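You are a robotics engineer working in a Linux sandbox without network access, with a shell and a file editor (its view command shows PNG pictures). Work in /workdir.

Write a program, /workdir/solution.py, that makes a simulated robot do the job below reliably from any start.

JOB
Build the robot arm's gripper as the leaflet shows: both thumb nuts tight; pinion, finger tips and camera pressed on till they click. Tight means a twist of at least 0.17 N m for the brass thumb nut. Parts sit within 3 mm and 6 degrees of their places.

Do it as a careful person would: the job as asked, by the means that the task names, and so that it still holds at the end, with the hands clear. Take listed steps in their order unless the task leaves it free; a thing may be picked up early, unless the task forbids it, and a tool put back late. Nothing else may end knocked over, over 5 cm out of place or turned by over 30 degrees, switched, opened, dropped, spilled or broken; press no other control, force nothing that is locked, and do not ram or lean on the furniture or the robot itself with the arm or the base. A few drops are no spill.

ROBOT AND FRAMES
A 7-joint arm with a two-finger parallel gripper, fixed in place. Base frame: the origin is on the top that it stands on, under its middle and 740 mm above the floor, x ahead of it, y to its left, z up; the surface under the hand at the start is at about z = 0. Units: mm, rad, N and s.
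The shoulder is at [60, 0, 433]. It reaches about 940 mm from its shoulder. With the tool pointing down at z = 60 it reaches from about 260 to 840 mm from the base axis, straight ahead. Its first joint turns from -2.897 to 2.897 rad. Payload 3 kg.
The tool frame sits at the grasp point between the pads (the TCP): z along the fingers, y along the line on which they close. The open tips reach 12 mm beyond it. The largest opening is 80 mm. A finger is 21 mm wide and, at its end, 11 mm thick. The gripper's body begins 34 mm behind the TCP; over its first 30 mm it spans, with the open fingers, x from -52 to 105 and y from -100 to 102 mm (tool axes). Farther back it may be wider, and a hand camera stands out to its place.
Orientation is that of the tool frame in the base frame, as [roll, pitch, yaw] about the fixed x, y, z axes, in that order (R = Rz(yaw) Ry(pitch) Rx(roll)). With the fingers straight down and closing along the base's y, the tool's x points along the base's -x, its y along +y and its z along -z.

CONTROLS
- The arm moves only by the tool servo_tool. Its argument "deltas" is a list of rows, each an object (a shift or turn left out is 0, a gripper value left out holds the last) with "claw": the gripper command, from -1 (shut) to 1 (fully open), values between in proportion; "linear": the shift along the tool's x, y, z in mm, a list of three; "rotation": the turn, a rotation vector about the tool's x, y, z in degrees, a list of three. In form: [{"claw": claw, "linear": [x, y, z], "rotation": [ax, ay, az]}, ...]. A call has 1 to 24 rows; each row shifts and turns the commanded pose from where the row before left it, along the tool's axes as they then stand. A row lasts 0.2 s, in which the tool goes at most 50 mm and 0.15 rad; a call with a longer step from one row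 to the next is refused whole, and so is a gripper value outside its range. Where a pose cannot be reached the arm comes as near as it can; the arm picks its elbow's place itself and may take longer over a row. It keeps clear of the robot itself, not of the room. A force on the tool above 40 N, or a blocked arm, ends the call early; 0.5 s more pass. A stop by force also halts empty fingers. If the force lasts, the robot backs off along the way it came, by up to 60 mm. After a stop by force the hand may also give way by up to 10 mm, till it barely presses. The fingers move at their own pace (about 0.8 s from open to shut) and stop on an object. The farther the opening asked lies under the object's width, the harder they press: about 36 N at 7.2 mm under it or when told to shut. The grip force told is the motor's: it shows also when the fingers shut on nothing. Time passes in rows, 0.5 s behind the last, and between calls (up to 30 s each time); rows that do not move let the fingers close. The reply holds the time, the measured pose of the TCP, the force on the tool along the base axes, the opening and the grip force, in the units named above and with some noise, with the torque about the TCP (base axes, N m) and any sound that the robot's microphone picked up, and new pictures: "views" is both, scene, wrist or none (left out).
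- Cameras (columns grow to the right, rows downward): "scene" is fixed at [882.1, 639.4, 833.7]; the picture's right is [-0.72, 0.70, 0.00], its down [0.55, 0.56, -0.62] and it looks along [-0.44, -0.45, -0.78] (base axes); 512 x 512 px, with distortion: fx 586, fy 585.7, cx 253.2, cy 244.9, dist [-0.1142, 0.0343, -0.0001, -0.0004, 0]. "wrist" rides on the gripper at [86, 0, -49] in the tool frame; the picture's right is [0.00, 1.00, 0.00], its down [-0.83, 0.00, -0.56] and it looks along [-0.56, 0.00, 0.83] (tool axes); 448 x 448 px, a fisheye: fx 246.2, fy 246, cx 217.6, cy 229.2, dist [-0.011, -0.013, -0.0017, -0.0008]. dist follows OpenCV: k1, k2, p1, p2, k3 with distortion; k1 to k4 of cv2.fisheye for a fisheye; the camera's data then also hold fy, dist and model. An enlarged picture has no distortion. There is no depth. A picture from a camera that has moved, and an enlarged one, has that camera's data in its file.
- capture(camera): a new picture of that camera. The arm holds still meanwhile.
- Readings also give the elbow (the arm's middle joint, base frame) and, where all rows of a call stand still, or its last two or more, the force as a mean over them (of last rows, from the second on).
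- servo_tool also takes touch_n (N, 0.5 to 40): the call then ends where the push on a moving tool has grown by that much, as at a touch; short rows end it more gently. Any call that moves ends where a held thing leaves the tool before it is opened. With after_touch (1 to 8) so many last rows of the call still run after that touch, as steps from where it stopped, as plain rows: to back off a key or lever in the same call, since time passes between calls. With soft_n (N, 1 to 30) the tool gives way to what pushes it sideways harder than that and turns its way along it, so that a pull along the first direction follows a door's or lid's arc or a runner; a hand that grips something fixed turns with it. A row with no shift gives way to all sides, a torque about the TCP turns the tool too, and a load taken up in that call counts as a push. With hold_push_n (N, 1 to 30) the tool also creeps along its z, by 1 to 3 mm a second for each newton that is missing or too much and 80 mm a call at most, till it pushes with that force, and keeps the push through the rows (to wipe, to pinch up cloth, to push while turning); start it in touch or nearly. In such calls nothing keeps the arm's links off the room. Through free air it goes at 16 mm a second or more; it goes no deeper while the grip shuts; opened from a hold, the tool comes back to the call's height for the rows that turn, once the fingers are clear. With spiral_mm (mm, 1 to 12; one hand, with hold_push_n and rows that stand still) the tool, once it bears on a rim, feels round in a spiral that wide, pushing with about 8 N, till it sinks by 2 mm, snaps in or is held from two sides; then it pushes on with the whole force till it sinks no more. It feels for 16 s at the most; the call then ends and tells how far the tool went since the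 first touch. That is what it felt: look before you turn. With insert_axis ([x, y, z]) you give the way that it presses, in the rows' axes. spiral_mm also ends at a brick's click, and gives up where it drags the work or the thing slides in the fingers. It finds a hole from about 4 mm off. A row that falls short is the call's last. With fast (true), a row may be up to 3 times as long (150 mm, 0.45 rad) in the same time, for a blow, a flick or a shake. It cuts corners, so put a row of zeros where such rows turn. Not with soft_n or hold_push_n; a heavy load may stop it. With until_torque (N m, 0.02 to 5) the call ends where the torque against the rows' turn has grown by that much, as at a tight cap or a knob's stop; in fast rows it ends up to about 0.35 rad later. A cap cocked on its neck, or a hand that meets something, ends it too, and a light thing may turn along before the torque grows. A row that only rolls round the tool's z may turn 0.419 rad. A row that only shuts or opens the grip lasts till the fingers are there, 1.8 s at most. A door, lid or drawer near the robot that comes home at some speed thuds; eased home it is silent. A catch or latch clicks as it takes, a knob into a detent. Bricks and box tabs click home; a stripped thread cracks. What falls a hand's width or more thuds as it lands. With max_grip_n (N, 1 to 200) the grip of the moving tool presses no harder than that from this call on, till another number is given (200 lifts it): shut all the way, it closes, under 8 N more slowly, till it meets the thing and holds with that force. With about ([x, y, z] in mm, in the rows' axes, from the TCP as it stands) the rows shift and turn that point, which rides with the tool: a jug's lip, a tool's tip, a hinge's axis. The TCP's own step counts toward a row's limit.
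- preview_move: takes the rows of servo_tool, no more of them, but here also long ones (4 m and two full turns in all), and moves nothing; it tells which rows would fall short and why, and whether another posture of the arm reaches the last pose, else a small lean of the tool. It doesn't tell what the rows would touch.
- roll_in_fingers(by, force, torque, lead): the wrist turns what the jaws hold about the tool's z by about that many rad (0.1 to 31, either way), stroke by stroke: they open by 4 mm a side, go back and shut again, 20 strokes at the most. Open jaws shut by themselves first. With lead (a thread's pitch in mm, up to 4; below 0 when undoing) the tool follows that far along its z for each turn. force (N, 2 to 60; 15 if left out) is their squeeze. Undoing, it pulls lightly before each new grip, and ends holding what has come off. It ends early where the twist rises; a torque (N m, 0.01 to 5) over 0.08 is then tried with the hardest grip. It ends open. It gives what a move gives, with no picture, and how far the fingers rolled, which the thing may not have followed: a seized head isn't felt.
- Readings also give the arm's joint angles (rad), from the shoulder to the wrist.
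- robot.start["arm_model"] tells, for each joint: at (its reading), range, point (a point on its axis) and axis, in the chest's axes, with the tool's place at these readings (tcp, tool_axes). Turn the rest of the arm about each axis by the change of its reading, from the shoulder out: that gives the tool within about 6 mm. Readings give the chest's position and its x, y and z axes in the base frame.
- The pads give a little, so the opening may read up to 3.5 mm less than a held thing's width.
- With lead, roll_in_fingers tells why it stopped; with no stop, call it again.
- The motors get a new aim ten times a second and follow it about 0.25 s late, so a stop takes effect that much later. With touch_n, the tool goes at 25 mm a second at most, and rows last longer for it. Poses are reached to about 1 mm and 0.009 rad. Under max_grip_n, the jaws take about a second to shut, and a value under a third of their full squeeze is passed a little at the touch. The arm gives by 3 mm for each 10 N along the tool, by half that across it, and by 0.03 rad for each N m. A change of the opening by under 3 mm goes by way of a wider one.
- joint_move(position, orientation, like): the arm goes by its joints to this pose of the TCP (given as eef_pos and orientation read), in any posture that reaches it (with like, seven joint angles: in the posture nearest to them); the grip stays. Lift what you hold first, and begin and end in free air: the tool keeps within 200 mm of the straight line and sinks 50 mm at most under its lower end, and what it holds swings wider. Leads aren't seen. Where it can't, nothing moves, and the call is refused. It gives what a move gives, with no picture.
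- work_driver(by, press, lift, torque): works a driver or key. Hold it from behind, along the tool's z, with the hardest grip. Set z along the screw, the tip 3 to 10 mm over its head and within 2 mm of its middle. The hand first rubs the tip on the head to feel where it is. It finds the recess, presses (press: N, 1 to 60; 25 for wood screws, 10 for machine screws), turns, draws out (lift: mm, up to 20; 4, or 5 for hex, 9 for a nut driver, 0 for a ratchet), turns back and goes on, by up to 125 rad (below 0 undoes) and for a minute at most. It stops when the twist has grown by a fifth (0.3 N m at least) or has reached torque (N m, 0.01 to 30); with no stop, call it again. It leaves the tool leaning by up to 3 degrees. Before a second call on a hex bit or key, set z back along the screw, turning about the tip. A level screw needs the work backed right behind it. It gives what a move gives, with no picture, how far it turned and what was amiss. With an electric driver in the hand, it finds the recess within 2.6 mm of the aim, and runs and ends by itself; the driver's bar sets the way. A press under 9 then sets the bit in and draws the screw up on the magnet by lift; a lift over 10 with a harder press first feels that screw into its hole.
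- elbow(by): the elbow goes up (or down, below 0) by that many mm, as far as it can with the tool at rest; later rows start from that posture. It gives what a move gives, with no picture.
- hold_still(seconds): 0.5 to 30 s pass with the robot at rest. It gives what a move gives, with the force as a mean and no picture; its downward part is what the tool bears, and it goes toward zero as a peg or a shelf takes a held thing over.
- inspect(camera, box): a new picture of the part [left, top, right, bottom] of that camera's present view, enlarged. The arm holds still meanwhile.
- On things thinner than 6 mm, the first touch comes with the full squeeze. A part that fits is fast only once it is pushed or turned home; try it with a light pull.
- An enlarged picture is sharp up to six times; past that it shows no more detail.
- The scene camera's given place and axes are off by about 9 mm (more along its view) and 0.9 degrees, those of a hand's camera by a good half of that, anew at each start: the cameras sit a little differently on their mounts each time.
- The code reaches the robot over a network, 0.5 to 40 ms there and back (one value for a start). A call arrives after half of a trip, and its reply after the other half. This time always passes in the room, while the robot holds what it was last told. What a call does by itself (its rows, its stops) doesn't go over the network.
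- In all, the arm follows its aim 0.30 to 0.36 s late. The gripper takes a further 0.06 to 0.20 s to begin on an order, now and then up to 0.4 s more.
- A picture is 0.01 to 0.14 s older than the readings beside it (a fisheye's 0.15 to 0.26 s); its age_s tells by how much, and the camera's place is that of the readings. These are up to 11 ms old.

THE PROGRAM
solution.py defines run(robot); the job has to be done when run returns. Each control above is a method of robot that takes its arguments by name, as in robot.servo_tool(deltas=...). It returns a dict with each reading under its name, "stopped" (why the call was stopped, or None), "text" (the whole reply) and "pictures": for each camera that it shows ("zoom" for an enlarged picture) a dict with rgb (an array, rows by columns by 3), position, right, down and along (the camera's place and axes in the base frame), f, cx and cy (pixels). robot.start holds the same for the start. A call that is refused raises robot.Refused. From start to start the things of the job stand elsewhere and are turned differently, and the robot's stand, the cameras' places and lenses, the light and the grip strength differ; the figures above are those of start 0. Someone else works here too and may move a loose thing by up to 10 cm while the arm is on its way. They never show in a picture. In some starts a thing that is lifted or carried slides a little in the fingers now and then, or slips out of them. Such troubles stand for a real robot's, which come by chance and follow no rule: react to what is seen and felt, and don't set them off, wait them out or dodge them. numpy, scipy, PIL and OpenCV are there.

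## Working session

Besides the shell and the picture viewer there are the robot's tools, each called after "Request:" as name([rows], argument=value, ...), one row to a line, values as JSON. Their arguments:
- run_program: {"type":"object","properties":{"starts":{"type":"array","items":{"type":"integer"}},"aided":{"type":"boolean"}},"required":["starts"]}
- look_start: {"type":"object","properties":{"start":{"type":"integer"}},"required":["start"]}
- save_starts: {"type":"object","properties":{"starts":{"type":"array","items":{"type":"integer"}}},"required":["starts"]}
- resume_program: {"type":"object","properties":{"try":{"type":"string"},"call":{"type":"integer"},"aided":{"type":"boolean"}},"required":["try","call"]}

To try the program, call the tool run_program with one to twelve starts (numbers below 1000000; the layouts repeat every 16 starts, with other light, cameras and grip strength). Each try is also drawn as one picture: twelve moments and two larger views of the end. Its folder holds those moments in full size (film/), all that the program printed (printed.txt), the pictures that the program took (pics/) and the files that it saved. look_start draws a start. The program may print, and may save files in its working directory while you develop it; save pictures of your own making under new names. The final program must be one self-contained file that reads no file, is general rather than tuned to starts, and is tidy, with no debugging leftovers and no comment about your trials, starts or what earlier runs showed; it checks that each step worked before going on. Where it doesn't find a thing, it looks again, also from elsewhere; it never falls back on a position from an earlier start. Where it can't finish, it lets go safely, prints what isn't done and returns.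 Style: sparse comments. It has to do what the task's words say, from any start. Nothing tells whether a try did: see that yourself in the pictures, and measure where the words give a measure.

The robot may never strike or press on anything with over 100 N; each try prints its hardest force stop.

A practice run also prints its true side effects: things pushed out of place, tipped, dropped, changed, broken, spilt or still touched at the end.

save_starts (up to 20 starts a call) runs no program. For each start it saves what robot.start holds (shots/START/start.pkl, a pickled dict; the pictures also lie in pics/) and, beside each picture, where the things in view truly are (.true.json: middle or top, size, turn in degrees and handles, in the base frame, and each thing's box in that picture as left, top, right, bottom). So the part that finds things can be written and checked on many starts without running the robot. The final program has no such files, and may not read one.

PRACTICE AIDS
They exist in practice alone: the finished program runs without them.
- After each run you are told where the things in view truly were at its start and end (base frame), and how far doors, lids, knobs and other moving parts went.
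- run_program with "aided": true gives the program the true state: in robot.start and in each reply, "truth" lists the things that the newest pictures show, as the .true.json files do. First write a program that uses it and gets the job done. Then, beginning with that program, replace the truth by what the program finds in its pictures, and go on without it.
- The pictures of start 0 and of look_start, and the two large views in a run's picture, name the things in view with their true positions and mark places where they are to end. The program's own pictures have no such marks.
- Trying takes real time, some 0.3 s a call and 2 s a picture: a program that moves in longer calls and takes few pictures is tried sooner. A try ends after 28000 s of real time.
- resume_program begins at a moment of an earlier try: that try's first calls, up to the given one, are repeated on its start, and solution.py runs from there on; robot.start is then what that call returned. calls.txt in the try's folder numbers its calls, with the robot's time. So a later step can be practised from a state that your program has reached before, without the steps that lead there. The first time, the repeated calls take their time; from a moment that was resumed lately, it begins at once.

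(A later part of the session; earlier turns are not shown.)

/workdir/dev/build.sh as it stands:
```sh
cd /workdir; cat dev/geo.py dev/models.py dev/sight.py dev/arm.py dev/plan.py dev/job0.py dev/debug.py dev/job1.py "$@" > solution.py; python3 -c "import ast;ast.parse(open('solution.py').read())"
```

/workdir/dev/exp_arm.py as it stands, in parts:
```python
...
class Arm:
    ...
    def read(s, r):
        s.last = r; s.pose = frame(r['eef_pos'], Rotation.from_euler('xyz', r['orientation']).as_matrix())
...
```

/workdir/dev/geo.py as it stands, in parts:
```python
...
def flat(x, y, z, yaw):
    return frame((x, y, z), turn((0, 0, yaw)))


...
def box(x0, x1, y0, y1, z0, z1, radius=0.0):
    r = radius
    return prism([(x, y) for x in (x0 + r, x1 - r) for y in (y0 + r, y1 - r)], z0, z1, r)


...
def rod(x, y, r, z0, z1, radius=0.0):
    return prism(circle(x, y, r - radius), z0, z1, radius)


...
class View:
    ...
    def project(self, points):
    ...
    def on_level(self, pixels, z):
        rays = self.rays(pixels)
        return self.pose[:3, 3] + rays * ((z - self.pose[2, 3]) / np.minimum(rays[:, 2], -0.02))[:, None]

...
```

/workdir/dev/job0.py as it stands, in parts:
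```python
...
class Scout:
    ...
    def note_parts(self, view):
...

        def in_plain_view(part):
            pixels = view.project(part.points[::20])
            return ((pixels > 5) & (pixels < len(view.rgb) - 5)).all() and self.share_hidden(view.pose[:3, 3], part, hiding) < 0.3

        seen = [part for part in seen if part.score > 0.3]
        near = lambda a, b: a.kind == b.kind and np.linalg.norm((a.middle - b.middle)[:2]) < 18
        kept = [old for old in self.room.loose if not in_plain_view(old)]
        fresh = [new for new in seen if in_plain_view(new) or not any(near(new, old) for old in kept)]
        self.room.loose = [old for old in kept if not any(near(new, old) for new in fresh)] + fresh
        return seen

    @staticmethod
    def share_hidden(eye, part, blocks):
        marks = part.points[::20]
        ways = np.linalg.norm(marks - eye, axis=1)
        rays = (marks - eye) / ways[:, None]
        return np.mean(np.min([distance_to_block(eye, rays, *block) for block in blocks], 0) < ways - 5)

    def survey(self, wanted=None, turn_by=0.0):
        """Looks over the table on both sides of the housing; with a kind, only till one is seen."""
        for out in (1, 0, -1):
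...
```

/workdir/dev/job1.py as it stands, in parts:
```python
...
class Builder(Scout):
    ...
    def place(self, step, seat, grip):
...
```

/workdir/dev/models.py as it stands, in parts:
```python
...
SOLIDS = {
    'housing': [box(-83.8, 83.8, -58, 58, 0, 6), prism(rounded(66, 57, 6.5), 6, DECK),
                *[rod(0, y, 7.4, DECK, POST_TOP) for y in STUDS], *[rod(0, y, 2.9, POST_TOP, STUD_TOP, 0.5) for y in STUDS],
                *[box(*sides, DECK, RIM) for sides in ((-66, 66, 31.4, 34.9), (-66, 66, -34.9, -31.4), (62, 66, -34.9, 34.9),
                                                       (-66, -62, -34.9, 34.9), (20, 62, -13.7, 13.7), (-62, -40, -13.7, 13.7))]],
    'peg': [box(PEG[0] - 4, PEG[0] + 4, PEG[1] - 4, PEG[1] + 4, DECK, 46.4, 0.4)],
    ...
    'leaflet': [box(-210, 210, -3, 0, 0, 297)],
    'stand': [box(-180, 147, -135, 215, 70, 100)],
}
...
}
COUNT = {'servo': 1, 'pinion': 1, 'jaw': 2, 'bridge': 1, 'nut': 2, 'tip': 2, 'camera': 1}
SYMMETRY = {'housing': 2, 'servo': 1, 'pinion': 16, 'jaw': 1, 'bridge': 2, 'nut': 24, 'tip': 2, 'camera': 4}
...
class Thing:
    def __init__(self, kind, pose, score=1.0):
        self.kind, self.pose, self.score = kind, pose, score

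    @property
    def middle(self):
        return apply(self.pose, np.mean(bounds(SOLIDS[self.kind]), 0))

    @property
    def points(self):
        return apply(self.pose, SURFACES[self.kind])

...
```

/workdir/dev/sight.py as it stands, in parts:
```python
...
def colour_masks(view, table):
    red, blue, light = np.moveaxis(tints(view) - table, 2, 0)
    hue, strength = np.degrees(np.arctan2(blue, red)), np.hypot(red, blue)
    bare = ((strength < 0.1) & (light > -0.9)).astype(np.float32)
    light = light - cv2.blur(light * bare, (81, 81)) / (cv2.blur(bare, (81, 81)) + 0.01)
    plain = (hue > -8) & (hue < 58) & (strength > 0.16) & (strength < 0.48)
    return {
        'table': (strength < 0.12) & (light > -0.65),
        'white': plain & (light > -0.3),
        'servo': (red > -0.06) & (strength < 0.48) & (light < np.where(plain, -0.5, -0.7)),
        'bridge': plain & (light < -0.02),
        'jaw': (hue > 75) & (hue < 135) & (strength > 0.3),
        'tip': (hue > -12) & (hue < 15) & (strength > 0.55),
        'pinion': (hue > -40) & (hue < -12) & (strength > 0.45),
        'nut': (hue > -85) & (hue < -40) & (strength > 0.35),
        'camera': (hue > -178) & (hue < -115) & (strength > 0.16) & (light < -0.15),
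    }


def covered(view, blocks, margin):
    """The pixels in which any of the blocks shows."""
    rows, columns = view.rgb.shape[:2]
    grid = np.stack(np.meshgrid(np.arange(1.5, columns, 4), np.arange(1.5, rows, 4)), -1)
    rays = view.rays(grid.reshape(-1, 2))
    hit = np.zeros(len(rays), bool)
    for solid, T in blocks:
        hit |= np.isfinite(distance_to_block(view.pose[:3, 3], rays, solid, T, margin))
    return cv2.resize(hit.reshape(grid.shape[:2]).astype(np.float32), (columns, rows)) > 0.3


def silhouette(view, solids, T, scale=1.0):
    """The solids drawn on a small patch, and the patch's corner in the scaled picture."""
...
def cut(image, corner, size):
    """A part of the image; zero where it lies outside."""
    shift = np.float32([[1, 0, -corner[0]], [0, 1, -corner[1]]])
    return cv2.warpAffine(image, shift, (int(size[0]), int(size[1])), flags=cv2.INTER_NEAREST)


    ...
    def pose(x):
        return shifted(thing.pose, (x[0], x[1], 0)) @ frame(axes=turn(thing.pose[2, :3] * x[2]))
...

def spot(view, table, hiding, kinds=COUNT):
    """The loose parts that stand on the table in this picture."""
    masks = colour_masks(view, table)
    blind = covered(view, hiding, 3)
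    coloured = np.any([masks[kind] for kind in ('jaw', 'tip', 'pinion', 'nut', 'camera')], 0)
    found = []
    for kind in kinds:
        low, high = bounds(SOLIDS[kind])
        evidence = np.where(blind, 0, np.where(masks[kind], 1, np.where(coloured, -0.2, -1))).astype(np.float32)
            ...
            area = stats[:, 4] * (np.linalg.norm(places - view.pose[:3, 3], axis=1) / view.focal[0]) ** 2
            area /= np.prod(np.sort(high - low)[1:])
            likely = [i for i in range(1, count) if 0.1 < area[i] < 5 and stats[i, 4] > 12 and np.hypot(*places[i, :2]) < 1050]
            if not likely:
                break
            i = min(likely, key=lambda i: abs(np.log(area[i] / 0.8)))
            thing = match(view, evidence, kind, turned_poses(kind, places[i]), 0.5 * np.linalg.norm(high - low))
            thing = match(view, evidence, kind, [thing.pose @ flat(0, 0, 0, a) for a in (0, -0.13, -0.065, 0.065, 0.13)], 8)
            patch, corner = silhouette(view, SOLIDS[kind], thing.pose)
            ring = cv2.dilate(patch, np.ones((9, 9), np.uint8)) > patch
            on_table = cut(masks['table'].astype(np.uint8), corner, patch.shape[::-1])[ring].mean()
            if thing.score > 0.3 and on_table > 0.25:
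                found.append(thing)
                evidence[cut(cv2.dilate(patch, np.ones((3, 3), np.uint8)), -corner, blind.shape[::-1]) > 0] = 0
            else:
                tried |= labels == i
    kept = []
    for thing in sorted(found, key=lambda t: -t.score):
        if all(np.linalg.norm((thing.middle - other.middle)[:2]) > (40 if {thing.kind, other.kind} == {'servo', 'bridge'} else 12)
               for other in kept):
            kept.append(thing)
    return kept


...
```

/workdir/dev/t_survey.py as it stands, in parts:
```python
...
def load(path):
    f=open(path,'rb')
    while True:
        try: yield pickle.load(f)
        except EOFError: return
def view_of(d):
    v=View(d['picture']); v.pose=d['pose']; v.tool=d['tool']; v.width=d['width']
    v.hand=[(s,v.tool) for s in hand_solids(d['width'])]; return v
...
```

Request:
run_program(starts=[2], aided=true)

```text
start 2: the program crashed; ended at 123 s after 84 calls; force stops 0; side effects: none; picture: runs/018_start2/film.png
truly, at the start (base frame, mm): black gripper servo middle [275.0, 6.0, 23.0], turned -16.0 degrees; blue toothed jaw middle [424.0, 48.0, 29.0], turned -73.0 degrees; blue toothed jaw middle [501.0, 116.0, 29.0], turned -42.0 degrees; grey bridge plate middle [548.0, 506.0, 8.0], turned 74.0 degrees; orange pinion middle [561.0, 226.0, 6.0], turned 172.0 degrees; red finger tip middle [552.0, 155.0, 12.0], turned 26.0 degrees; red finger tip middle [649.0, 411.0, 12.0], turned 97.0 degrees; brass thumb nut middle [625.0, 272.0, 7.0], turned -178.0 degrees; brass thumb nut middle [310.0, 318.0, 7.0], turned -21.0 degrees; green camera middle [581.0, 291.0, 14.0], turned -131.0 degrees
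truly, at the end (base frame, mm): black gripper servo middle [371.0, 128.0, 23.0], turned -17.0 degrees; blue toothed jaw middle [424.0, 48.0, 29.0], turned -73.0 degrees; blue toothed jaw middle [501.0, 116.0, 29.0], turned -42.0 degrees; grey bridge plate middle [548.0, 506.0, 8.0], turned 74.0 degrees; orange pinion middle [561.0, 226.0, 6.0], turned 172.0 degrees; red finger tip middle [552.0, 155.0, 12.0], turned 26.0 degrees; red finger tip middle [649.0, 411.0, 12.0], turned 97.0 degrees; brass thumb nut middle [625.0, 272.0, 7.0], turned -178.0 degrees; brass thumb nut middle [310.0, 318.0, 7.0], turned -21.0 degrees; green camera middle [581.0, 291.0, 14.0], turned -131.0 degrees; leaflet middle [223.0, 470.0, 133.0], turned 41.0 degrees
calibration [452.609 254.551  -0.392  -2.353   5.689   1.552   8.376   0.003  -0.008   0.002] 0.9245761060222178
[('nut', 625, 271, 0.91), ('bridge', 549, 507, 0.75), ('pinion', 561, 226, 0.74), ('nut', 307, 318, 0.73), ('tip', 649, 411, 0.73), ('jaw', 520, 132, 0.62), ('servo', 277, 8, 0.61), ('tip', 553, 154, 0.6), ('bridge', 54, -67, 0.43), ('jaw', 432, 48, 0.39), ('camera', 582, 293, 0.37)]
servo 50.6
  located servo [275.2   5.4] 162.9 0.53 0.67
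  options 0
  shift -18 0 30.5 3.14 -0.25 [360. 133.]
    close [-0.93  0.19  0.  ] [0.    0.    0.025] 0.93
    down 71.4 tcp [299.   55.   45.1] F [ 0.4  0.3 -0.4] [0.02, 0.01, 0.02] w 34.2 0.0 []
    shut 72.7 tcp [299.1  55.   45.1] F [-0.2 -0.1  0.3] [0.0, 0.0, 0.01] w 18.6 43.9 []
    in hand [ 0.075  0.081  0.046  0.002 -0.007  0.   ] 0.86 [0.452 0.168 0.422 0.007 0.013 0.008]
    lifted 75.0 tcp [297.6  54.8  86.2] F [-0.5  0.8  0.1] [-0.02, 0.02, 0.0] w 18.6 44.0 []
    travel True
    set down 79.5 tcp [144.7  36.5  45.1] F [0.3 0.  0.7] [-0.02, 0.05, -0.04] w 18.6 44.0 ["stopped in row 6: the force on the tool changed by as much as was asked; the commanded pose now lies on the row's line, as far along as the tool got"]
Traceback (most recent call last):
  File "solution.py", line 1282, in run
    builder.fit(step)
    ~~~~~~~~~~~^^^^^^
  File "solution.py", line 1261, in fit
    part = self.locate(step.kind)
  File "solution.py", line 1091, in locate
    raise GiveUp(f'no loose {kind} was found')
<run_path>.GiveUp: no loose servo was found
```

```bash
cd /workdir && cat dev/t_survey.py; cut -c1-260 runs/018_start2/spy.txt | tail -24; python3 dev/t_survey.py runs/018_start2/log.pkl
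```

```text
import sys,json,pickle,time
exec(''.join(open(f'dev/{n}.py').read() for n in ('geo','models','sight','arm')))
np.set_printoptions(precision=1,suppress=True,linewidth=200)
def load(path):
    f=open(path,'rb')
    while True:
        try: yield pickle.load(f)
        except EOFError: return
def view_of(d):
    v=View(d['picture']); v.pose=d['pose']; v.tool=d['tool']; v.width=d['width']
    v.hand=[(s,v.tool) for s in hand_solids(d['width'])]; return v
def draw(v,things,im=None):
    im=v.rgb.copy() if im is None else im
    for p in things:
        patch,c=silhouette(v,SOLIDS[p.kind],p.pose); cs,_=cv2.findContours(patch,0,1); cv2.drawContours(im,cs,-1,(255,0,255),1,offset=tuple(map(int,c)))
        cv2.putText(im,f'{p.kind[:3]} {p.score:.2f}',tuple(map(int,c)),0,.4,(255,255,0))
    return im
def sheet(ims,name='tmp/a.png',cols=4):
    ims=list(ims)
    while len(ims)%cols: ims.append(ims[0]*0)
    cv2.imwrite(name,np.vstack([np.hstack(ims[k:k+cols]) for k in range(0,len(ims),cols)])[:,:,::-1])
if __name__=='__main__':
    ims=[]
    for d in load(sys.argv[1]):
        if 'survey' in d:
            v=view_of(d['survey']); fixed=[Thing(*t) for t in d['fixed']]; tb=table_tint(v)
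            hid=[b for t in fixed for b in t.blocks]+v.hand
            parts=spot(v,tb,hid); ims.append(draw(v,parts))
            m=colour_masks(v,tb); im=np.zeros_like(v.rgb)
            for k,c in dict(table=(0,70,50),white=(255,255,255),bridge=(150,150,150),servo=(90,60,90),jaw=(0,0,255),tip=(255,0,0),pinion=(255,128,0),nut=(255,255,0),camera=(0,255,0)).items(): im[m[k]]=c
            im[covered(v,hid,3)]//=2; ims.append(im)
    sheet(ims[:12],cols=4)
61 joint_move {'position': [414.5168640643149, 325.0786048901625, 247.0438586398085], 'like': [0.7420351025339228, 0.12167099289727366, 3.082484814613236e-05, 2.464071495204641, 9.314792510896341e-05, 0.555690439474896, -1.4030507986107024], 'orientation': [3.
62 hold_still {'seconds': 0.5} rows=0 | time: 94.1 | eef_pos: [414.5, 324.9, 246.9] | orientation: [-3.138, -0.002, -0.997] | contact_force: [0.9, -0.1, -0.4] | mean force: [-0.19, -0.08, 0.11] | moment: [0.02, -0.02, 0.01] | grip_width: 33.6 | grasp_force: 0.
63 capture {'camera': 'wrist'} rows=0 | taken
64 joint_move {'position': [347.5283180963303, 204.17850589276335, 210.53585192842803], 'like': [0.6174879520112533, -0.06471322758697669, 3.9226563927020105e-05, 2.875090608650953, 0.00014785235046601672, 0.3311531954999129, -1.3413449349866682], 'orientation
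65 hold_still {'seconds': 0.5} rows=0 | time: 98.0 | eef_pos: [347.7, 204.1, 210.6] | orientation: [-3.141, -0.002, -1.182] | contact_force: [0.1, 0.4, 0.4] | mean force: [-0.08, 0.23, 0.0] | moment: [0.04, 0.0, 0.03] | grip_width: 33.6 | grasp_force: 0.0 | jo
66 inspect {'camera': 'wrist', 'box': [117, 0, 319, 201]} rows=0 | 1.22 times; it has an f, cx and cy of its own
67 joint_move {'position': [362.26837760595555, 134.22634922329198, 247.0438586398085], 'like': [0.4179986763001652, -0.2669744508369951, 5.4130519332784505e-05, 2.9414173772201977, 0.00018582224189039187, 0.46705194925149834, -0.6269767122434735], 'orientatio
68 hold_still {'seconds': 0.5} rows=0 | time: 101.8 | eef_pos: [361.9, 133.9, 247.0] | orientation: [-3.138, 0.002, -2.099] | contact_force: [0.1, -0.4, -0.5] | mean force: [-0.38, -0.06, -0.08] | moment: [0.01, 0.0, -0.01] | grip_width: 33.6 | grasp_force: 0.
69 capture {'camera': 'wrist'} rows=0 | taken
70 joint_move {'position': [475.51415112767125, 331.36585178568953, 247.0438586398085], 'like': [0.6731456853151074, 0.2393491732894276, 2.85700482931297e-05, 2.288915495307213, 7.48904445052065e-05, 0.6132360880122447, -0.6869292732181189], 'orientation': [-3
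71 hold_still {'seconds': 0.5} rows=0 | time: 105.8 | eef_pos: [475.3, 331.4, 247.3] | orientation: [-3.138, 0.002, -1.782] | contact_force: [0.3, -0.6, -0.7] | mean force: [0.18, -0.19, 0.19] | moment: [0.02, 0.03, -0.03] | grip_width: 33.6 | grasp_force: 0.1
72 capture {'camera': 'wrist'} rows=0 | taken
73 joint_move {'position': [536.0556658643254, 493.93750701622565, 247.0438586398085], 'like': [0.8037537758678164, 0.6276074817685126, 1.2303338796204897e-05, 1.649375026261904, 4.8541264457772116e-05, 0.8644846227965913, -0.7090844845240719], 'orientation': 
74 hold_still {'seconds': 0.5} rows=0 | time: 109.8 | eef_pos: [536.1, 493.9, 246.9] | orientation: [-3.14, 0.002, -1.632] | contact_force: [-0.7, -0.4, 0.5] | mean force: [0.2, 0.06, -0.13] | moment: [0.02, -0.01, -0.02] | grip_width: 33.6 | grasp_force: 0.1 
75 capture {'camera': 'wrist'} rows=0 | taken
76 joint_move {'position': [309.40511306082533, 259.11610752761334, 247.0438586398085], 'like': [0.804430448208441, -0.18150927405435902, 3.089838164543711e-05, 2.852386553747373, 0.00015490527250540113, 0.4706572898704102, -0.6399088906635884], 'orientation':
77 hold_still {'seconds': 0.5} rows=0 | time: 114.5 | eef_pos: [309.5, 259.5, 246.9] | orientation: [3.14, -0.003, -1.691] | contact_force: [0.3, -1.3, 0.3] | mean force: [0.01, 0.1, -0.02] | moment: [0.03, -0.04, 0.03] | grip_width: 33.6 | grasp_force: 0.1 | 
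78 capture {'camera': 'wrist'} rows=0 | taken
79 joint_move {'position': [599.9832811548046, 131.3319882403513, 247.0438586398085], 'like': [0.2386196059918728, 0.2959063001544609, 3.332646557736624e-05, 2.2008612442251616, 6.493958152057472e-05, 0.6447488695645657, -0.6911126487439776], 'orientation': [3
80 hold_still {'seconds': 0.5} rows=0 | time: 119.1 | eef_pos: [600.4, 131.6, 247.4] | orientation: [3.141, -0.004, -2.208] | contact_force: [-0.5, -0.6, -0.3] | mean force: [0.03, -0.35, -0.01] | moment: [-0.03, 0.01, 0.03] | grip_width: 33.6 | grasp_force: 0
81 capture {'camera': 'wrist'} rows=0 | taken
82 joint_move {'position': [412.4264289699835, 197.32329420244835, 210.53585192842803], 'like': [0.5104233962189256, 0.05087259963592532, 4.094850010115241e-05, 2.7153203116577376, 0.00010910295407058485, 0.37531100601455897, -0.5768848156098227], 'orientation
83 hold_still {'seconds': 0.5} rows=0 | time: 123.4 | eef_pos: [412.9, 197.7, 210.6] | orientation: [3.14, -0.005, -2.053] | contact_force: [0.2, -0.2, -0.2] | mean force: [-0.27, 0.04, -0.24] | moment: [0.0, 0.0, 0.0] | grip_width: 33.6 | grasp_force: 0.1 | j
84 inspect {'camera': 'wrist', 'box': [117, 0, 319, 201]} rows=0 | 1.22 times; it has an f, cx and cy of its own
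```

View /workdir/tmp/a.png

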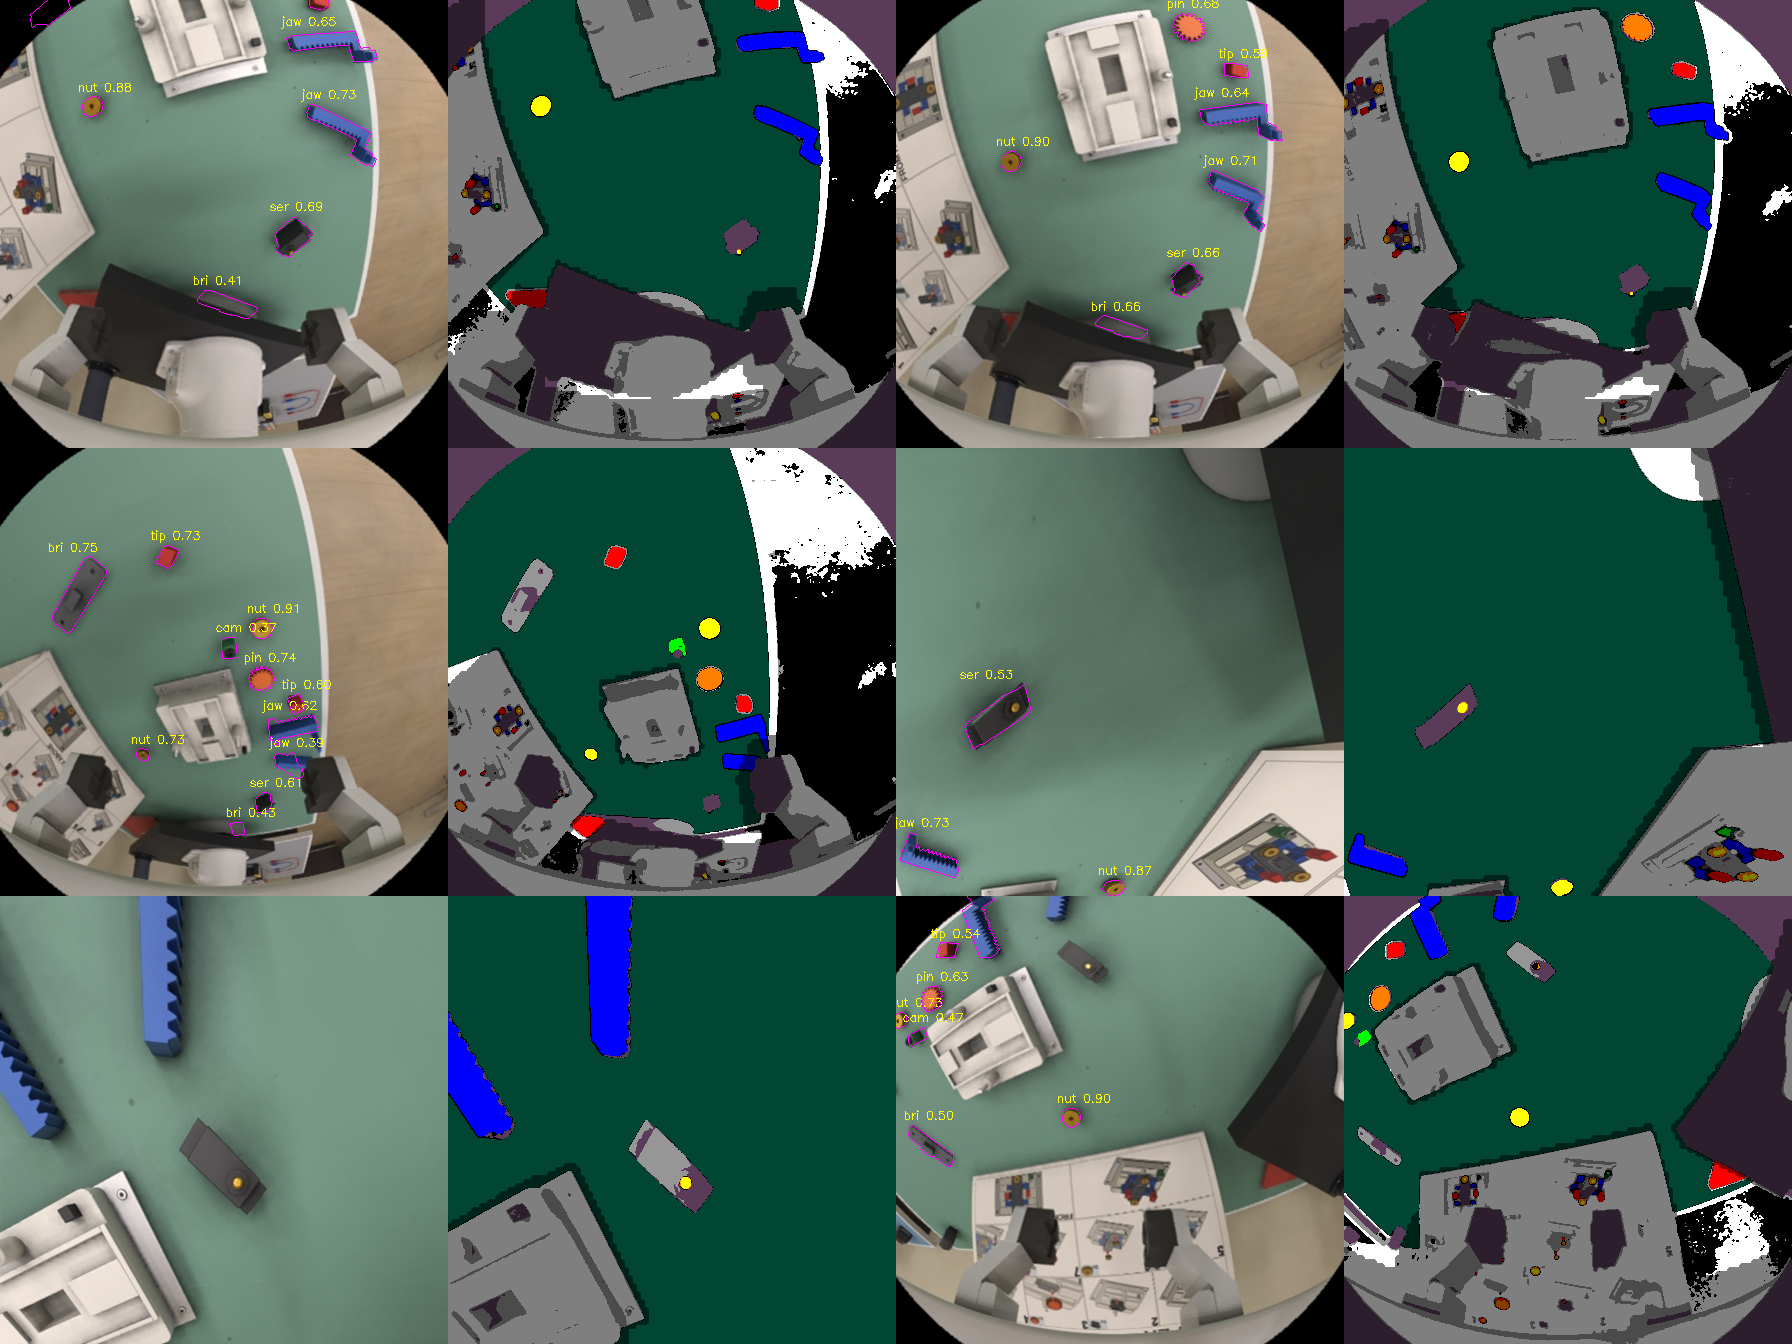

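```bash
cd /workdir && cat > /tmp/p.py <<'E'
import sys; sys.argv=['x']
src=open('dev/t_survey.py').read(); exec(src[:src.index("if __name__")])
L=[d for d in load('runs/018_start2/log.pkl') if 'survey' in d]
v=view_of(L[3]['survey'])
pts=v.on_level(np.array([(1183-896,3),(1190-896,22),(1205-896,38),(1225-896,49),(1245-896,53),(1265-896,50)],float),0)
print(pts, np.hypot(pts[:,0],pts[:,1]))
A=np.c_[2*pts[:,:2],np.ones(len(pts))]; b=(pts[:,:2]**2).sum(1); c=np.linalg.lstsq(A,b,rcond=None)[0]; print(c[:2],np.sqrt(c[2]+c[0]**2+c[1]**2))
v=view_of(L[0]['survey']); 
pts=v.on_level(np.array([(640-448,291),(660-448,291),(680-448,297),(698-448,308),(703-448,317)],float),0)
print(pts, np.hypot(pts[:,0],pts[:,1]))
E
python3 /tmp/p.py
```

```text
[[108.1   5.8  -0. ]
 [107.8  16.8   0. ]
 [104.   31.4  -0. ]
 [ 97.5  47.2   0. ]
 [ 90.1  60.1   0. ]
 [ 82.   69.7   0. ]] [108.2 109.1 108.7 108.4 108.3 107.6]
[11.7  3.5] 96.62320523835379
[[ 85.4  70.1   0. ]
 [103.7  39.7   0. ]
 [107.1   0.2   0. ]
 [ 95.2 -48.2   0. ]
 [ 74.7 -75.1   0. ]] [110.5 111.1 107.1 106.7 105.9]
```

```bash
cd /workdir && python3 - <<'E'
s=open('dev/models.py').read()
s=s.replace("'stand': [box(-180, 147, -135, 215, 70, 100)],","'stand': [box(-180, 147, -135, 215, 70, 100), rod(0, 0, 109, 0, 70)],")
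s=s.replace("COUNT = {'servo': 1, 'pinion': 1, 'jaw': 2, 'bridge': 1,","COUNT = {'bridge': 1, 'servo': 1, 'pinion': 1, 'jaw': 2,")
open('dev/models.py','w').write(s)
s=open('dev/sight.py').read()
s=s.replace("""    return {
        'table': (strength""","""    grey = (red > -0.06) & (strength < 0.48) & (light < np.where(plain, -0.02, -0.7))
    return {
        'table': (strength""")
s=s.replace("""        'servo': (red > -0.06) & (strength < 0.48) & (light < np.where(plain, -0.5, -0.7)),
        'bridge': plain & (light < -0.02),
""","""        'servo': grey,
        'bridge': grey,
""")
s=s.replace("""            patch, corner = silhouette(view, SOLIDS[kind], thing.pose)
            ring =""","""            if kind == 'servo':
                thing = max((with_shaft(view, masks['nut'], T, thing.score)
                             for T in (thing.pose, thing.pose @ flat(-20, 0, 0, np.pi))), key=lambda t: t.score)
            patch, corner = silhouette(view, SOLIDS[kind], thing.pose)
            ring =""")
s=s.replace("""                evidence[cut(cv2.dilate(patch, np.ones((3, 3), np.uint8)), -corner, blind.shape[::-1]) > 0] = 0
""","""                taken = cut(cv2.dilate(patch, np.ones((3, 3), np.uint8)), -corner, blind.shape[::-1]) > 0
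                evidence[taken] = 0
                blind |= taken & (kind == 'bridge')
""")
s=s.replace("""def spot(view""","""def with_shaft(view, brass, T, score):
    \"\"\"A servo at T, scored by whether brass shows where its shaft would be.\"\"\"
    patch, corner = silhouette(view, [rod(0, 0, 6, 38, 47)], T)
    return Thing('servo', T, score + (0.1 if cut(brass.astype(np.uint8), corner, patch.shape[::-1])[patch > 0].any() else -0.2))


def spot(view""")
open('dev/sight.py','w').write(s)
E
python3 dev/t_survey.py runs/018_start2/log.pkl
```

```text
(no output)
```

View /workdir/tmp/a.png

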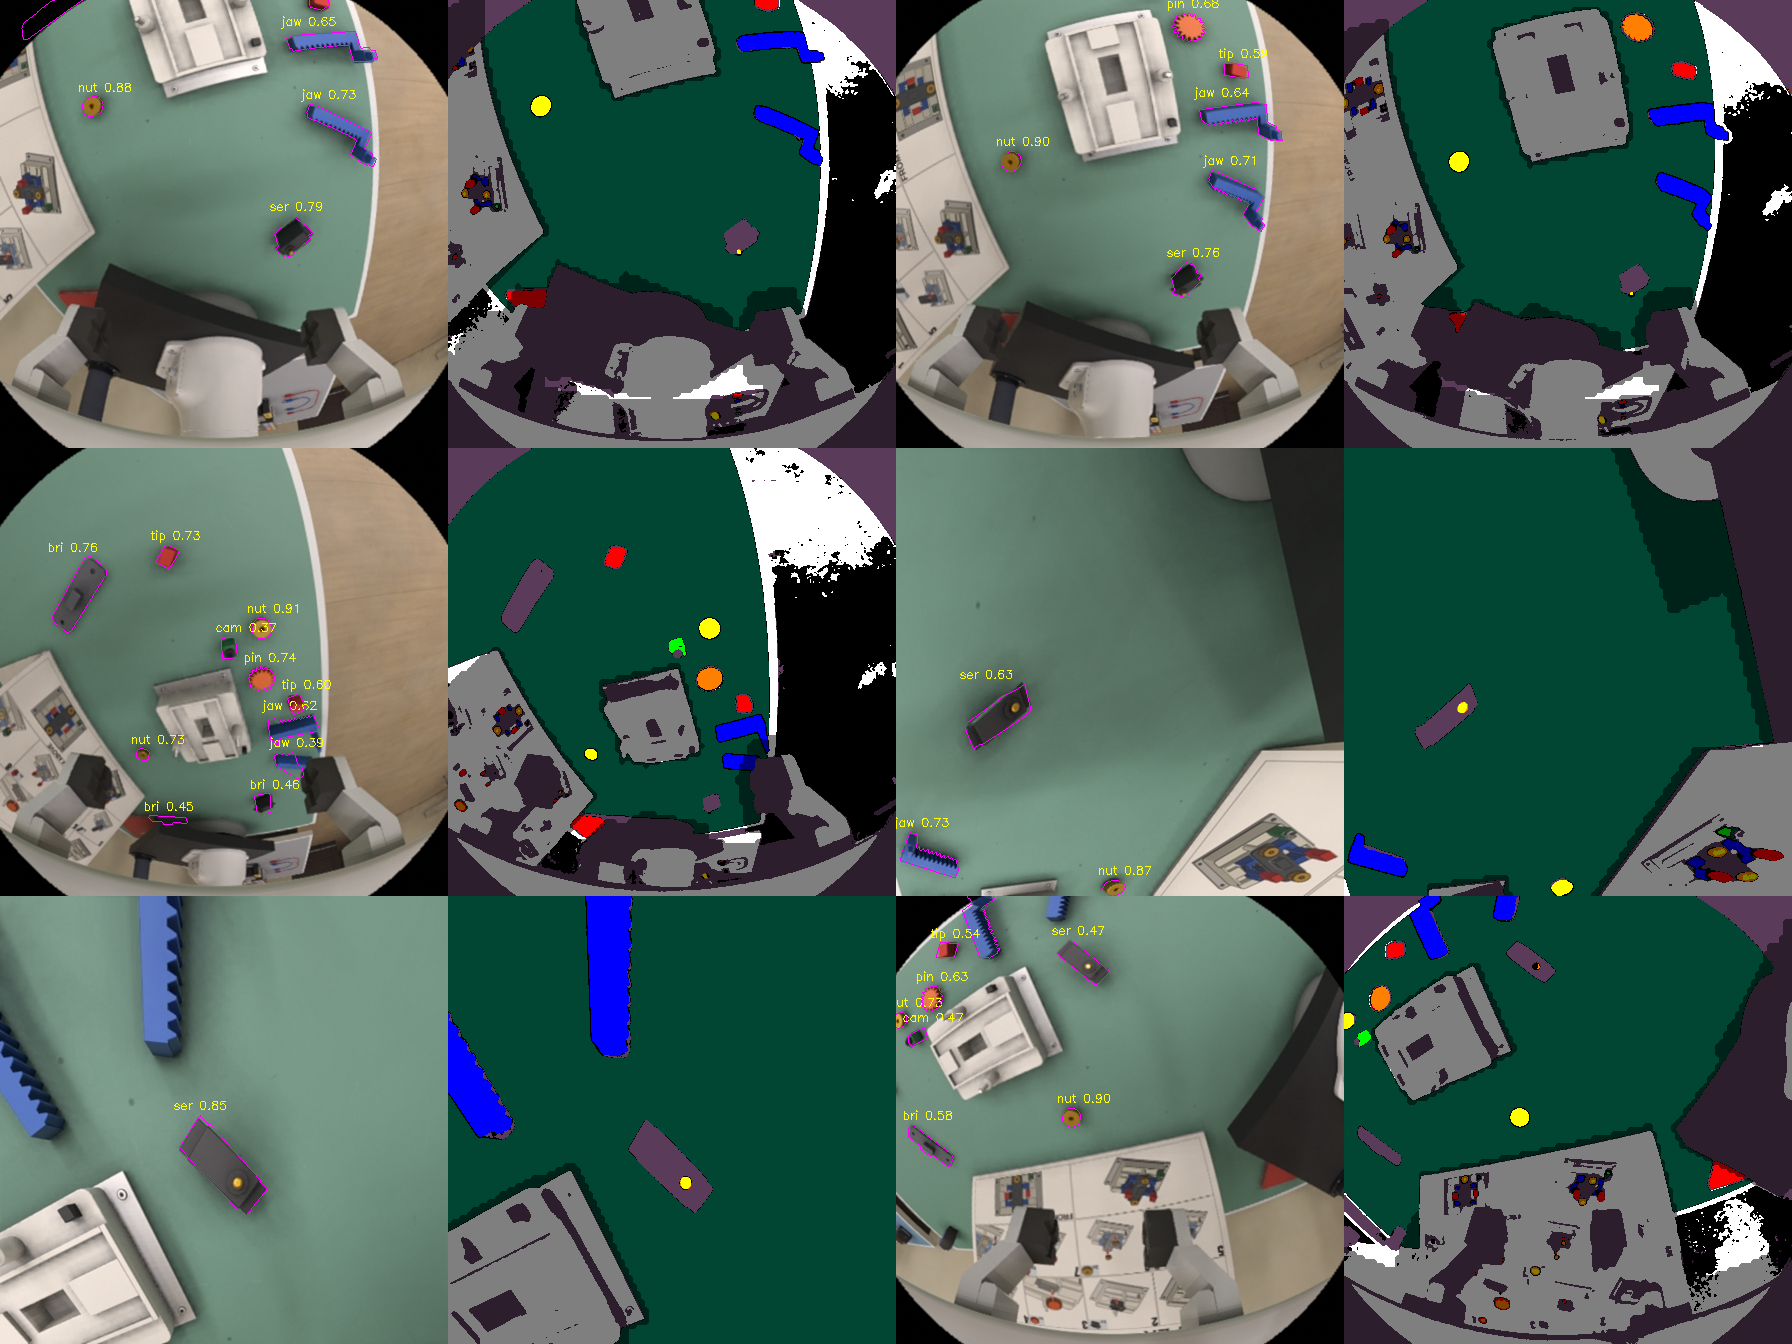

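```bash
cd /workdir && python3 - <<'E'
import numpy as np, cv2
im=cv2.imread('runs/018_start2/pics/000_wrist.png').astype(int).sum(2)
import json; c=json.load(open('runs/018_start2/pics/000_wrist.json')); print(c)
y,x=np.nonzero(im<12); r=np.hypot(x-c['cx'],y-c['cy']); print(np.percentile(r,[0,1,5,50]))
s=open('dev/sight.py').read()
s=s.replace("""    hit = np.zeros(len(rays), bool)
""","""    hit = rays @ view.pose[:3, 2] < 0.56
""")
s=s.replace('"""The pixels in which any of the blocks shows."""','"""The pixels in which any of the blocks shows, or the rim of the lens."""')
s=s.replace("blind |= taken & (kind == 'bridge')","blind |= taken & (kind == 'bridge' and thing.score > 0.55)")
open('dev/sight.py','w').write(s)
s=open('dev/job0.py').read()
a=s.index("        def in_plain_view(part):"); b=s.index("    @staticmethod\n    def share_hidden")
s=s[:a]+'''        def grade(part):
            """How well the picture shows a part at that place."""
            pixels = view.project(part.points[::20])
            inside = ((pixels > 5) & (pixels < len(view.rgb) - 5)).all(1).mean()
            way = view.pose[:3, 3] - part.middle
            return (inside * (1 - self.share_hidden(view.pose[:3, 3], part, hiding))) ** 3 * view.focal[0] * way[2] / (way @ way)

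        for part in seen:
            part.grade = grade(part)
        kept = [old for old in self.room.loose if grade(old) < max(0.6 * old.grade, 0.1)]
        fresh = [new for new in seen if new.grade > 0.1 and not any(new.overlaps(old) for old in kept)]
        self.room.loose = kept + fresh
        return fresh

'''+s[b:]
open('dev/job0.py','w').write(s)
s=open('dev/models.py').read()
s=s.replace("""        self.kind, self.pose, self.score = kind, pose, score
""","""        self.kind, self.pose, self.score = kind, pose, score
        self.grade = 0.0

    def overlaps(self, other):
        large = {self.kind, other.kind} <= {'servo', 'bridge'} or self.kind == other.kind == 'jaw'
        return np.linalg.norm((self.middle - other.middle)[:2]) < (30 if large else 12)
""")
open('dev/models.py','w').write(s)
s=open('dev/sight.py').read()
s=s.replace("""        if all(np.linalg.norm((thing.middle - other.middle)[:2]) > (40 if {thing.kind, other.kind} == {'servo', 'bridge'} else 12)
               for other in kept):
""","""        if not any(thing.overlaps(other) for other in kept):
""")
open('dev/sight.py','w').write(s)
E
sh dev/build.sh
```

```text
{'position': [387.8, -104.6, 392.5], 'right': [-0.0, 1.0, 0.0019], 'down': [0.8266, -0.0011, 0.5627], 'along': [0.5627, 0.0016, -0.8266], 'f': 246.2, 'cx': 217.6, 'cy': 229.2, 'fy': 246.0, 'dist': [-0.011, -0.013, -0.0017, -0.0008], 'model': 'fisheye', 'age_s': 0.18}
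[266.09359256 266.36764819 267.34012045 280.71480189]
```

Request:
run_program(starts=[2], aided=true)

```text
start 2: the program crashed; ended at 914 s after 345 calls; force stops 0; side effects: none; picture: runs/019_start2/film.png
truly, at the start (base frame, mm): black gripper servo middle [275.0, 6.0, 23.0], turned -16.0 degrees; blue toothed jaw middle [424.0, 48.0, 29.0], turned -73.0 degrees; blue toothed jaw middle [501.0, 116.0, 29.0], turned -42.0 degrees; grey bridge plate middle [548.0, 506.0, 8.0], turned 74.0 degrees; orange pinion middle [561.0, 226.0, 6.0], turned 172.0 degrees; red finger tip middle [552.0, 155.0, 12.0], turned 26.0 degrees; red finger tip middle [649.0, 411.0, 12.0], turned 97.0 degrees; brass thumb nut middle [625.0, 272.0, 7.0], turned -178.0 degrees; brass thumb nut middle [310.0, 318.0, 7.0], turned -21.0 degrees; green camera middle [581.0, 291.0, 14.0], turned -131.0 degrees
truly, at the end (base frame, mm): black gripper servo middle [460.0, 262.0, 30.0], turned 45.0 degrees; blue toothed jaw middle [447.0, 265.0, 63.0], turned 45.0 degrees; blue toothed jaw middle [460.0, 245.0, 63.0], turned -135.0 degrees; grey bridge plate middle [452.0, 255.0, 67.0], turned 45.0 degrees; orange pinion middle [453.0, 255.0, 52.0], turned -157.0 degrees; red finger tip middle [427.0, 228.0, 90.0], turned 45.0 degrees; red finger tip middle [480.0, 282.0, 90.0], turned 45.0 degrees; brass thumb nut middle [485.0, 222.0, 71.0], turned 158.0 degrees; brass thumb nut middle [420.0, 287.0, 71.0], turned -50.0 degrees; green camera middle [581.0, 291.0, 14.0], turned -131.0 degrees; leaflet middle [223.0, 470.0, 133.0], turned 41.0 degrees
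0.09, -0.03] w 14.3 44.3 []
      left -0.4
    push 28 {} 830.7 tcp [36.8 -1.  96.8] F [-8.4 -2.7 27. ] [-0.2, -0.14, -0.07] w 14.3 44.1 []
      left -0.6
    open 833.2 tcp [36.8 -1.1 96.8] F [-0.1  0.   0. ] [0.0, 0.02, 0.01] w 21.4 0.0 []
    truth red finger tip [36.9  0.6 90.9] 45.0 0 [78.0, 101.0] {}
finger tip 2 835.5
  located tip [648.9 410.5] 97.2 0.9 1.0
  options 12
    close [0.02 0.14 0.  ] [ 0.     0.    -0.007] 0.85
    down 846.7 tcp [-248.2   29.2   20.8] F [-0.1 -0.5 -0.5] [0.0, 0.0, -0.03] w 29.5 0.1 []
    shut 848.0 tcp [-249.    28.4   20.8] F [0.2 0.2 0.4] [-0.01, -0.05, -0.02] w 14.4 44.1 []
    in hand [ 0.54   0.137 -0.37  -0.001 -0.013  0.001] 0.92 [0.417 0.276 0.526 0.009 0.074 0.018]
    lifted 850.3 tcp [-250.2   28.5   61.4] F [-0.5 -0.5  0.3] [-0.02, -0.01, 0.0] w 14.4 43.9 []
  pick ok 4.71 15.000000000000004 7
    travel True
    in hand [ 0.558  0.167 -0.375 -0.001 -0.014  0.001] 0.84 [0.431 0.279 0.545 0.009 0.074 0.018]
    over 858.0 tcp [-38.4  -0.2 116.8] F [ 0.1  0.  -0.1] [-0.03, -0.03, 0.0] w 14.4 44.1 []
    in, left 0.3 860.3 tcp [-37.6  -0.1  98.8] F [ 0.2 -0.3  0.4] [0.04, 0.02, -0.04] w 14.4 43.9 ['heard: snap', "stopped in row 7: the force on the tool changed by as much as was asked; the commanded pose now lies on the row's line, as far along as the tool got"]
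    push 8 {} 862.6 tcp [-38.3   0.3  98.9] F [-1.1 -1.4  7.1] [0.03, 0.17, 0.0] w 14.4 44.0 []
      left 0.4
    push 14 {} 864.9 tcp [-38.6   0.4  98.9] F [-1.  -1.9 13.1] [0.07, 0.26, 0.03] w 14.4 44.1 []
      left 0.4
    push 20 {} 867.1 tcp [-38.8   0.7  98.5] F [-2.6 -2.8 19. ] [0.05, 0.45, 0.03] w 14.4 43.8 []
      left -0.0
    push 28 {} 869.4 tcp [-39.5   1.1  98.2] F [-4.4 -4.6 27.3] [0.12, 0.44, 0.05] w 14.4 43.8 []
      left -0.3
    open 871.7 tcp [-38.8   0.2  98.5] F [0.1 0.  0.2] [0.01, -0.03, 0.0] w 21.1 0.1 []
    truth red finger tip [-38.8   0.   90.9] 45.0 0 [78.0, 101.0] {}
camera 874.2
Traceback (most recent call last):
  File "solution.py", line 1301, in run
    builder.fit(step)
    ~~~~~~~~~~~^^^^^^
  File "solution.py", line 1280, in fit
    part = self.locate(step.kind)
  File "solution.py", line 1110, in locate
    raise GiveUp(f'no loose {kind} was found')
<run_path>.GiveUp: no loose camera was found
```

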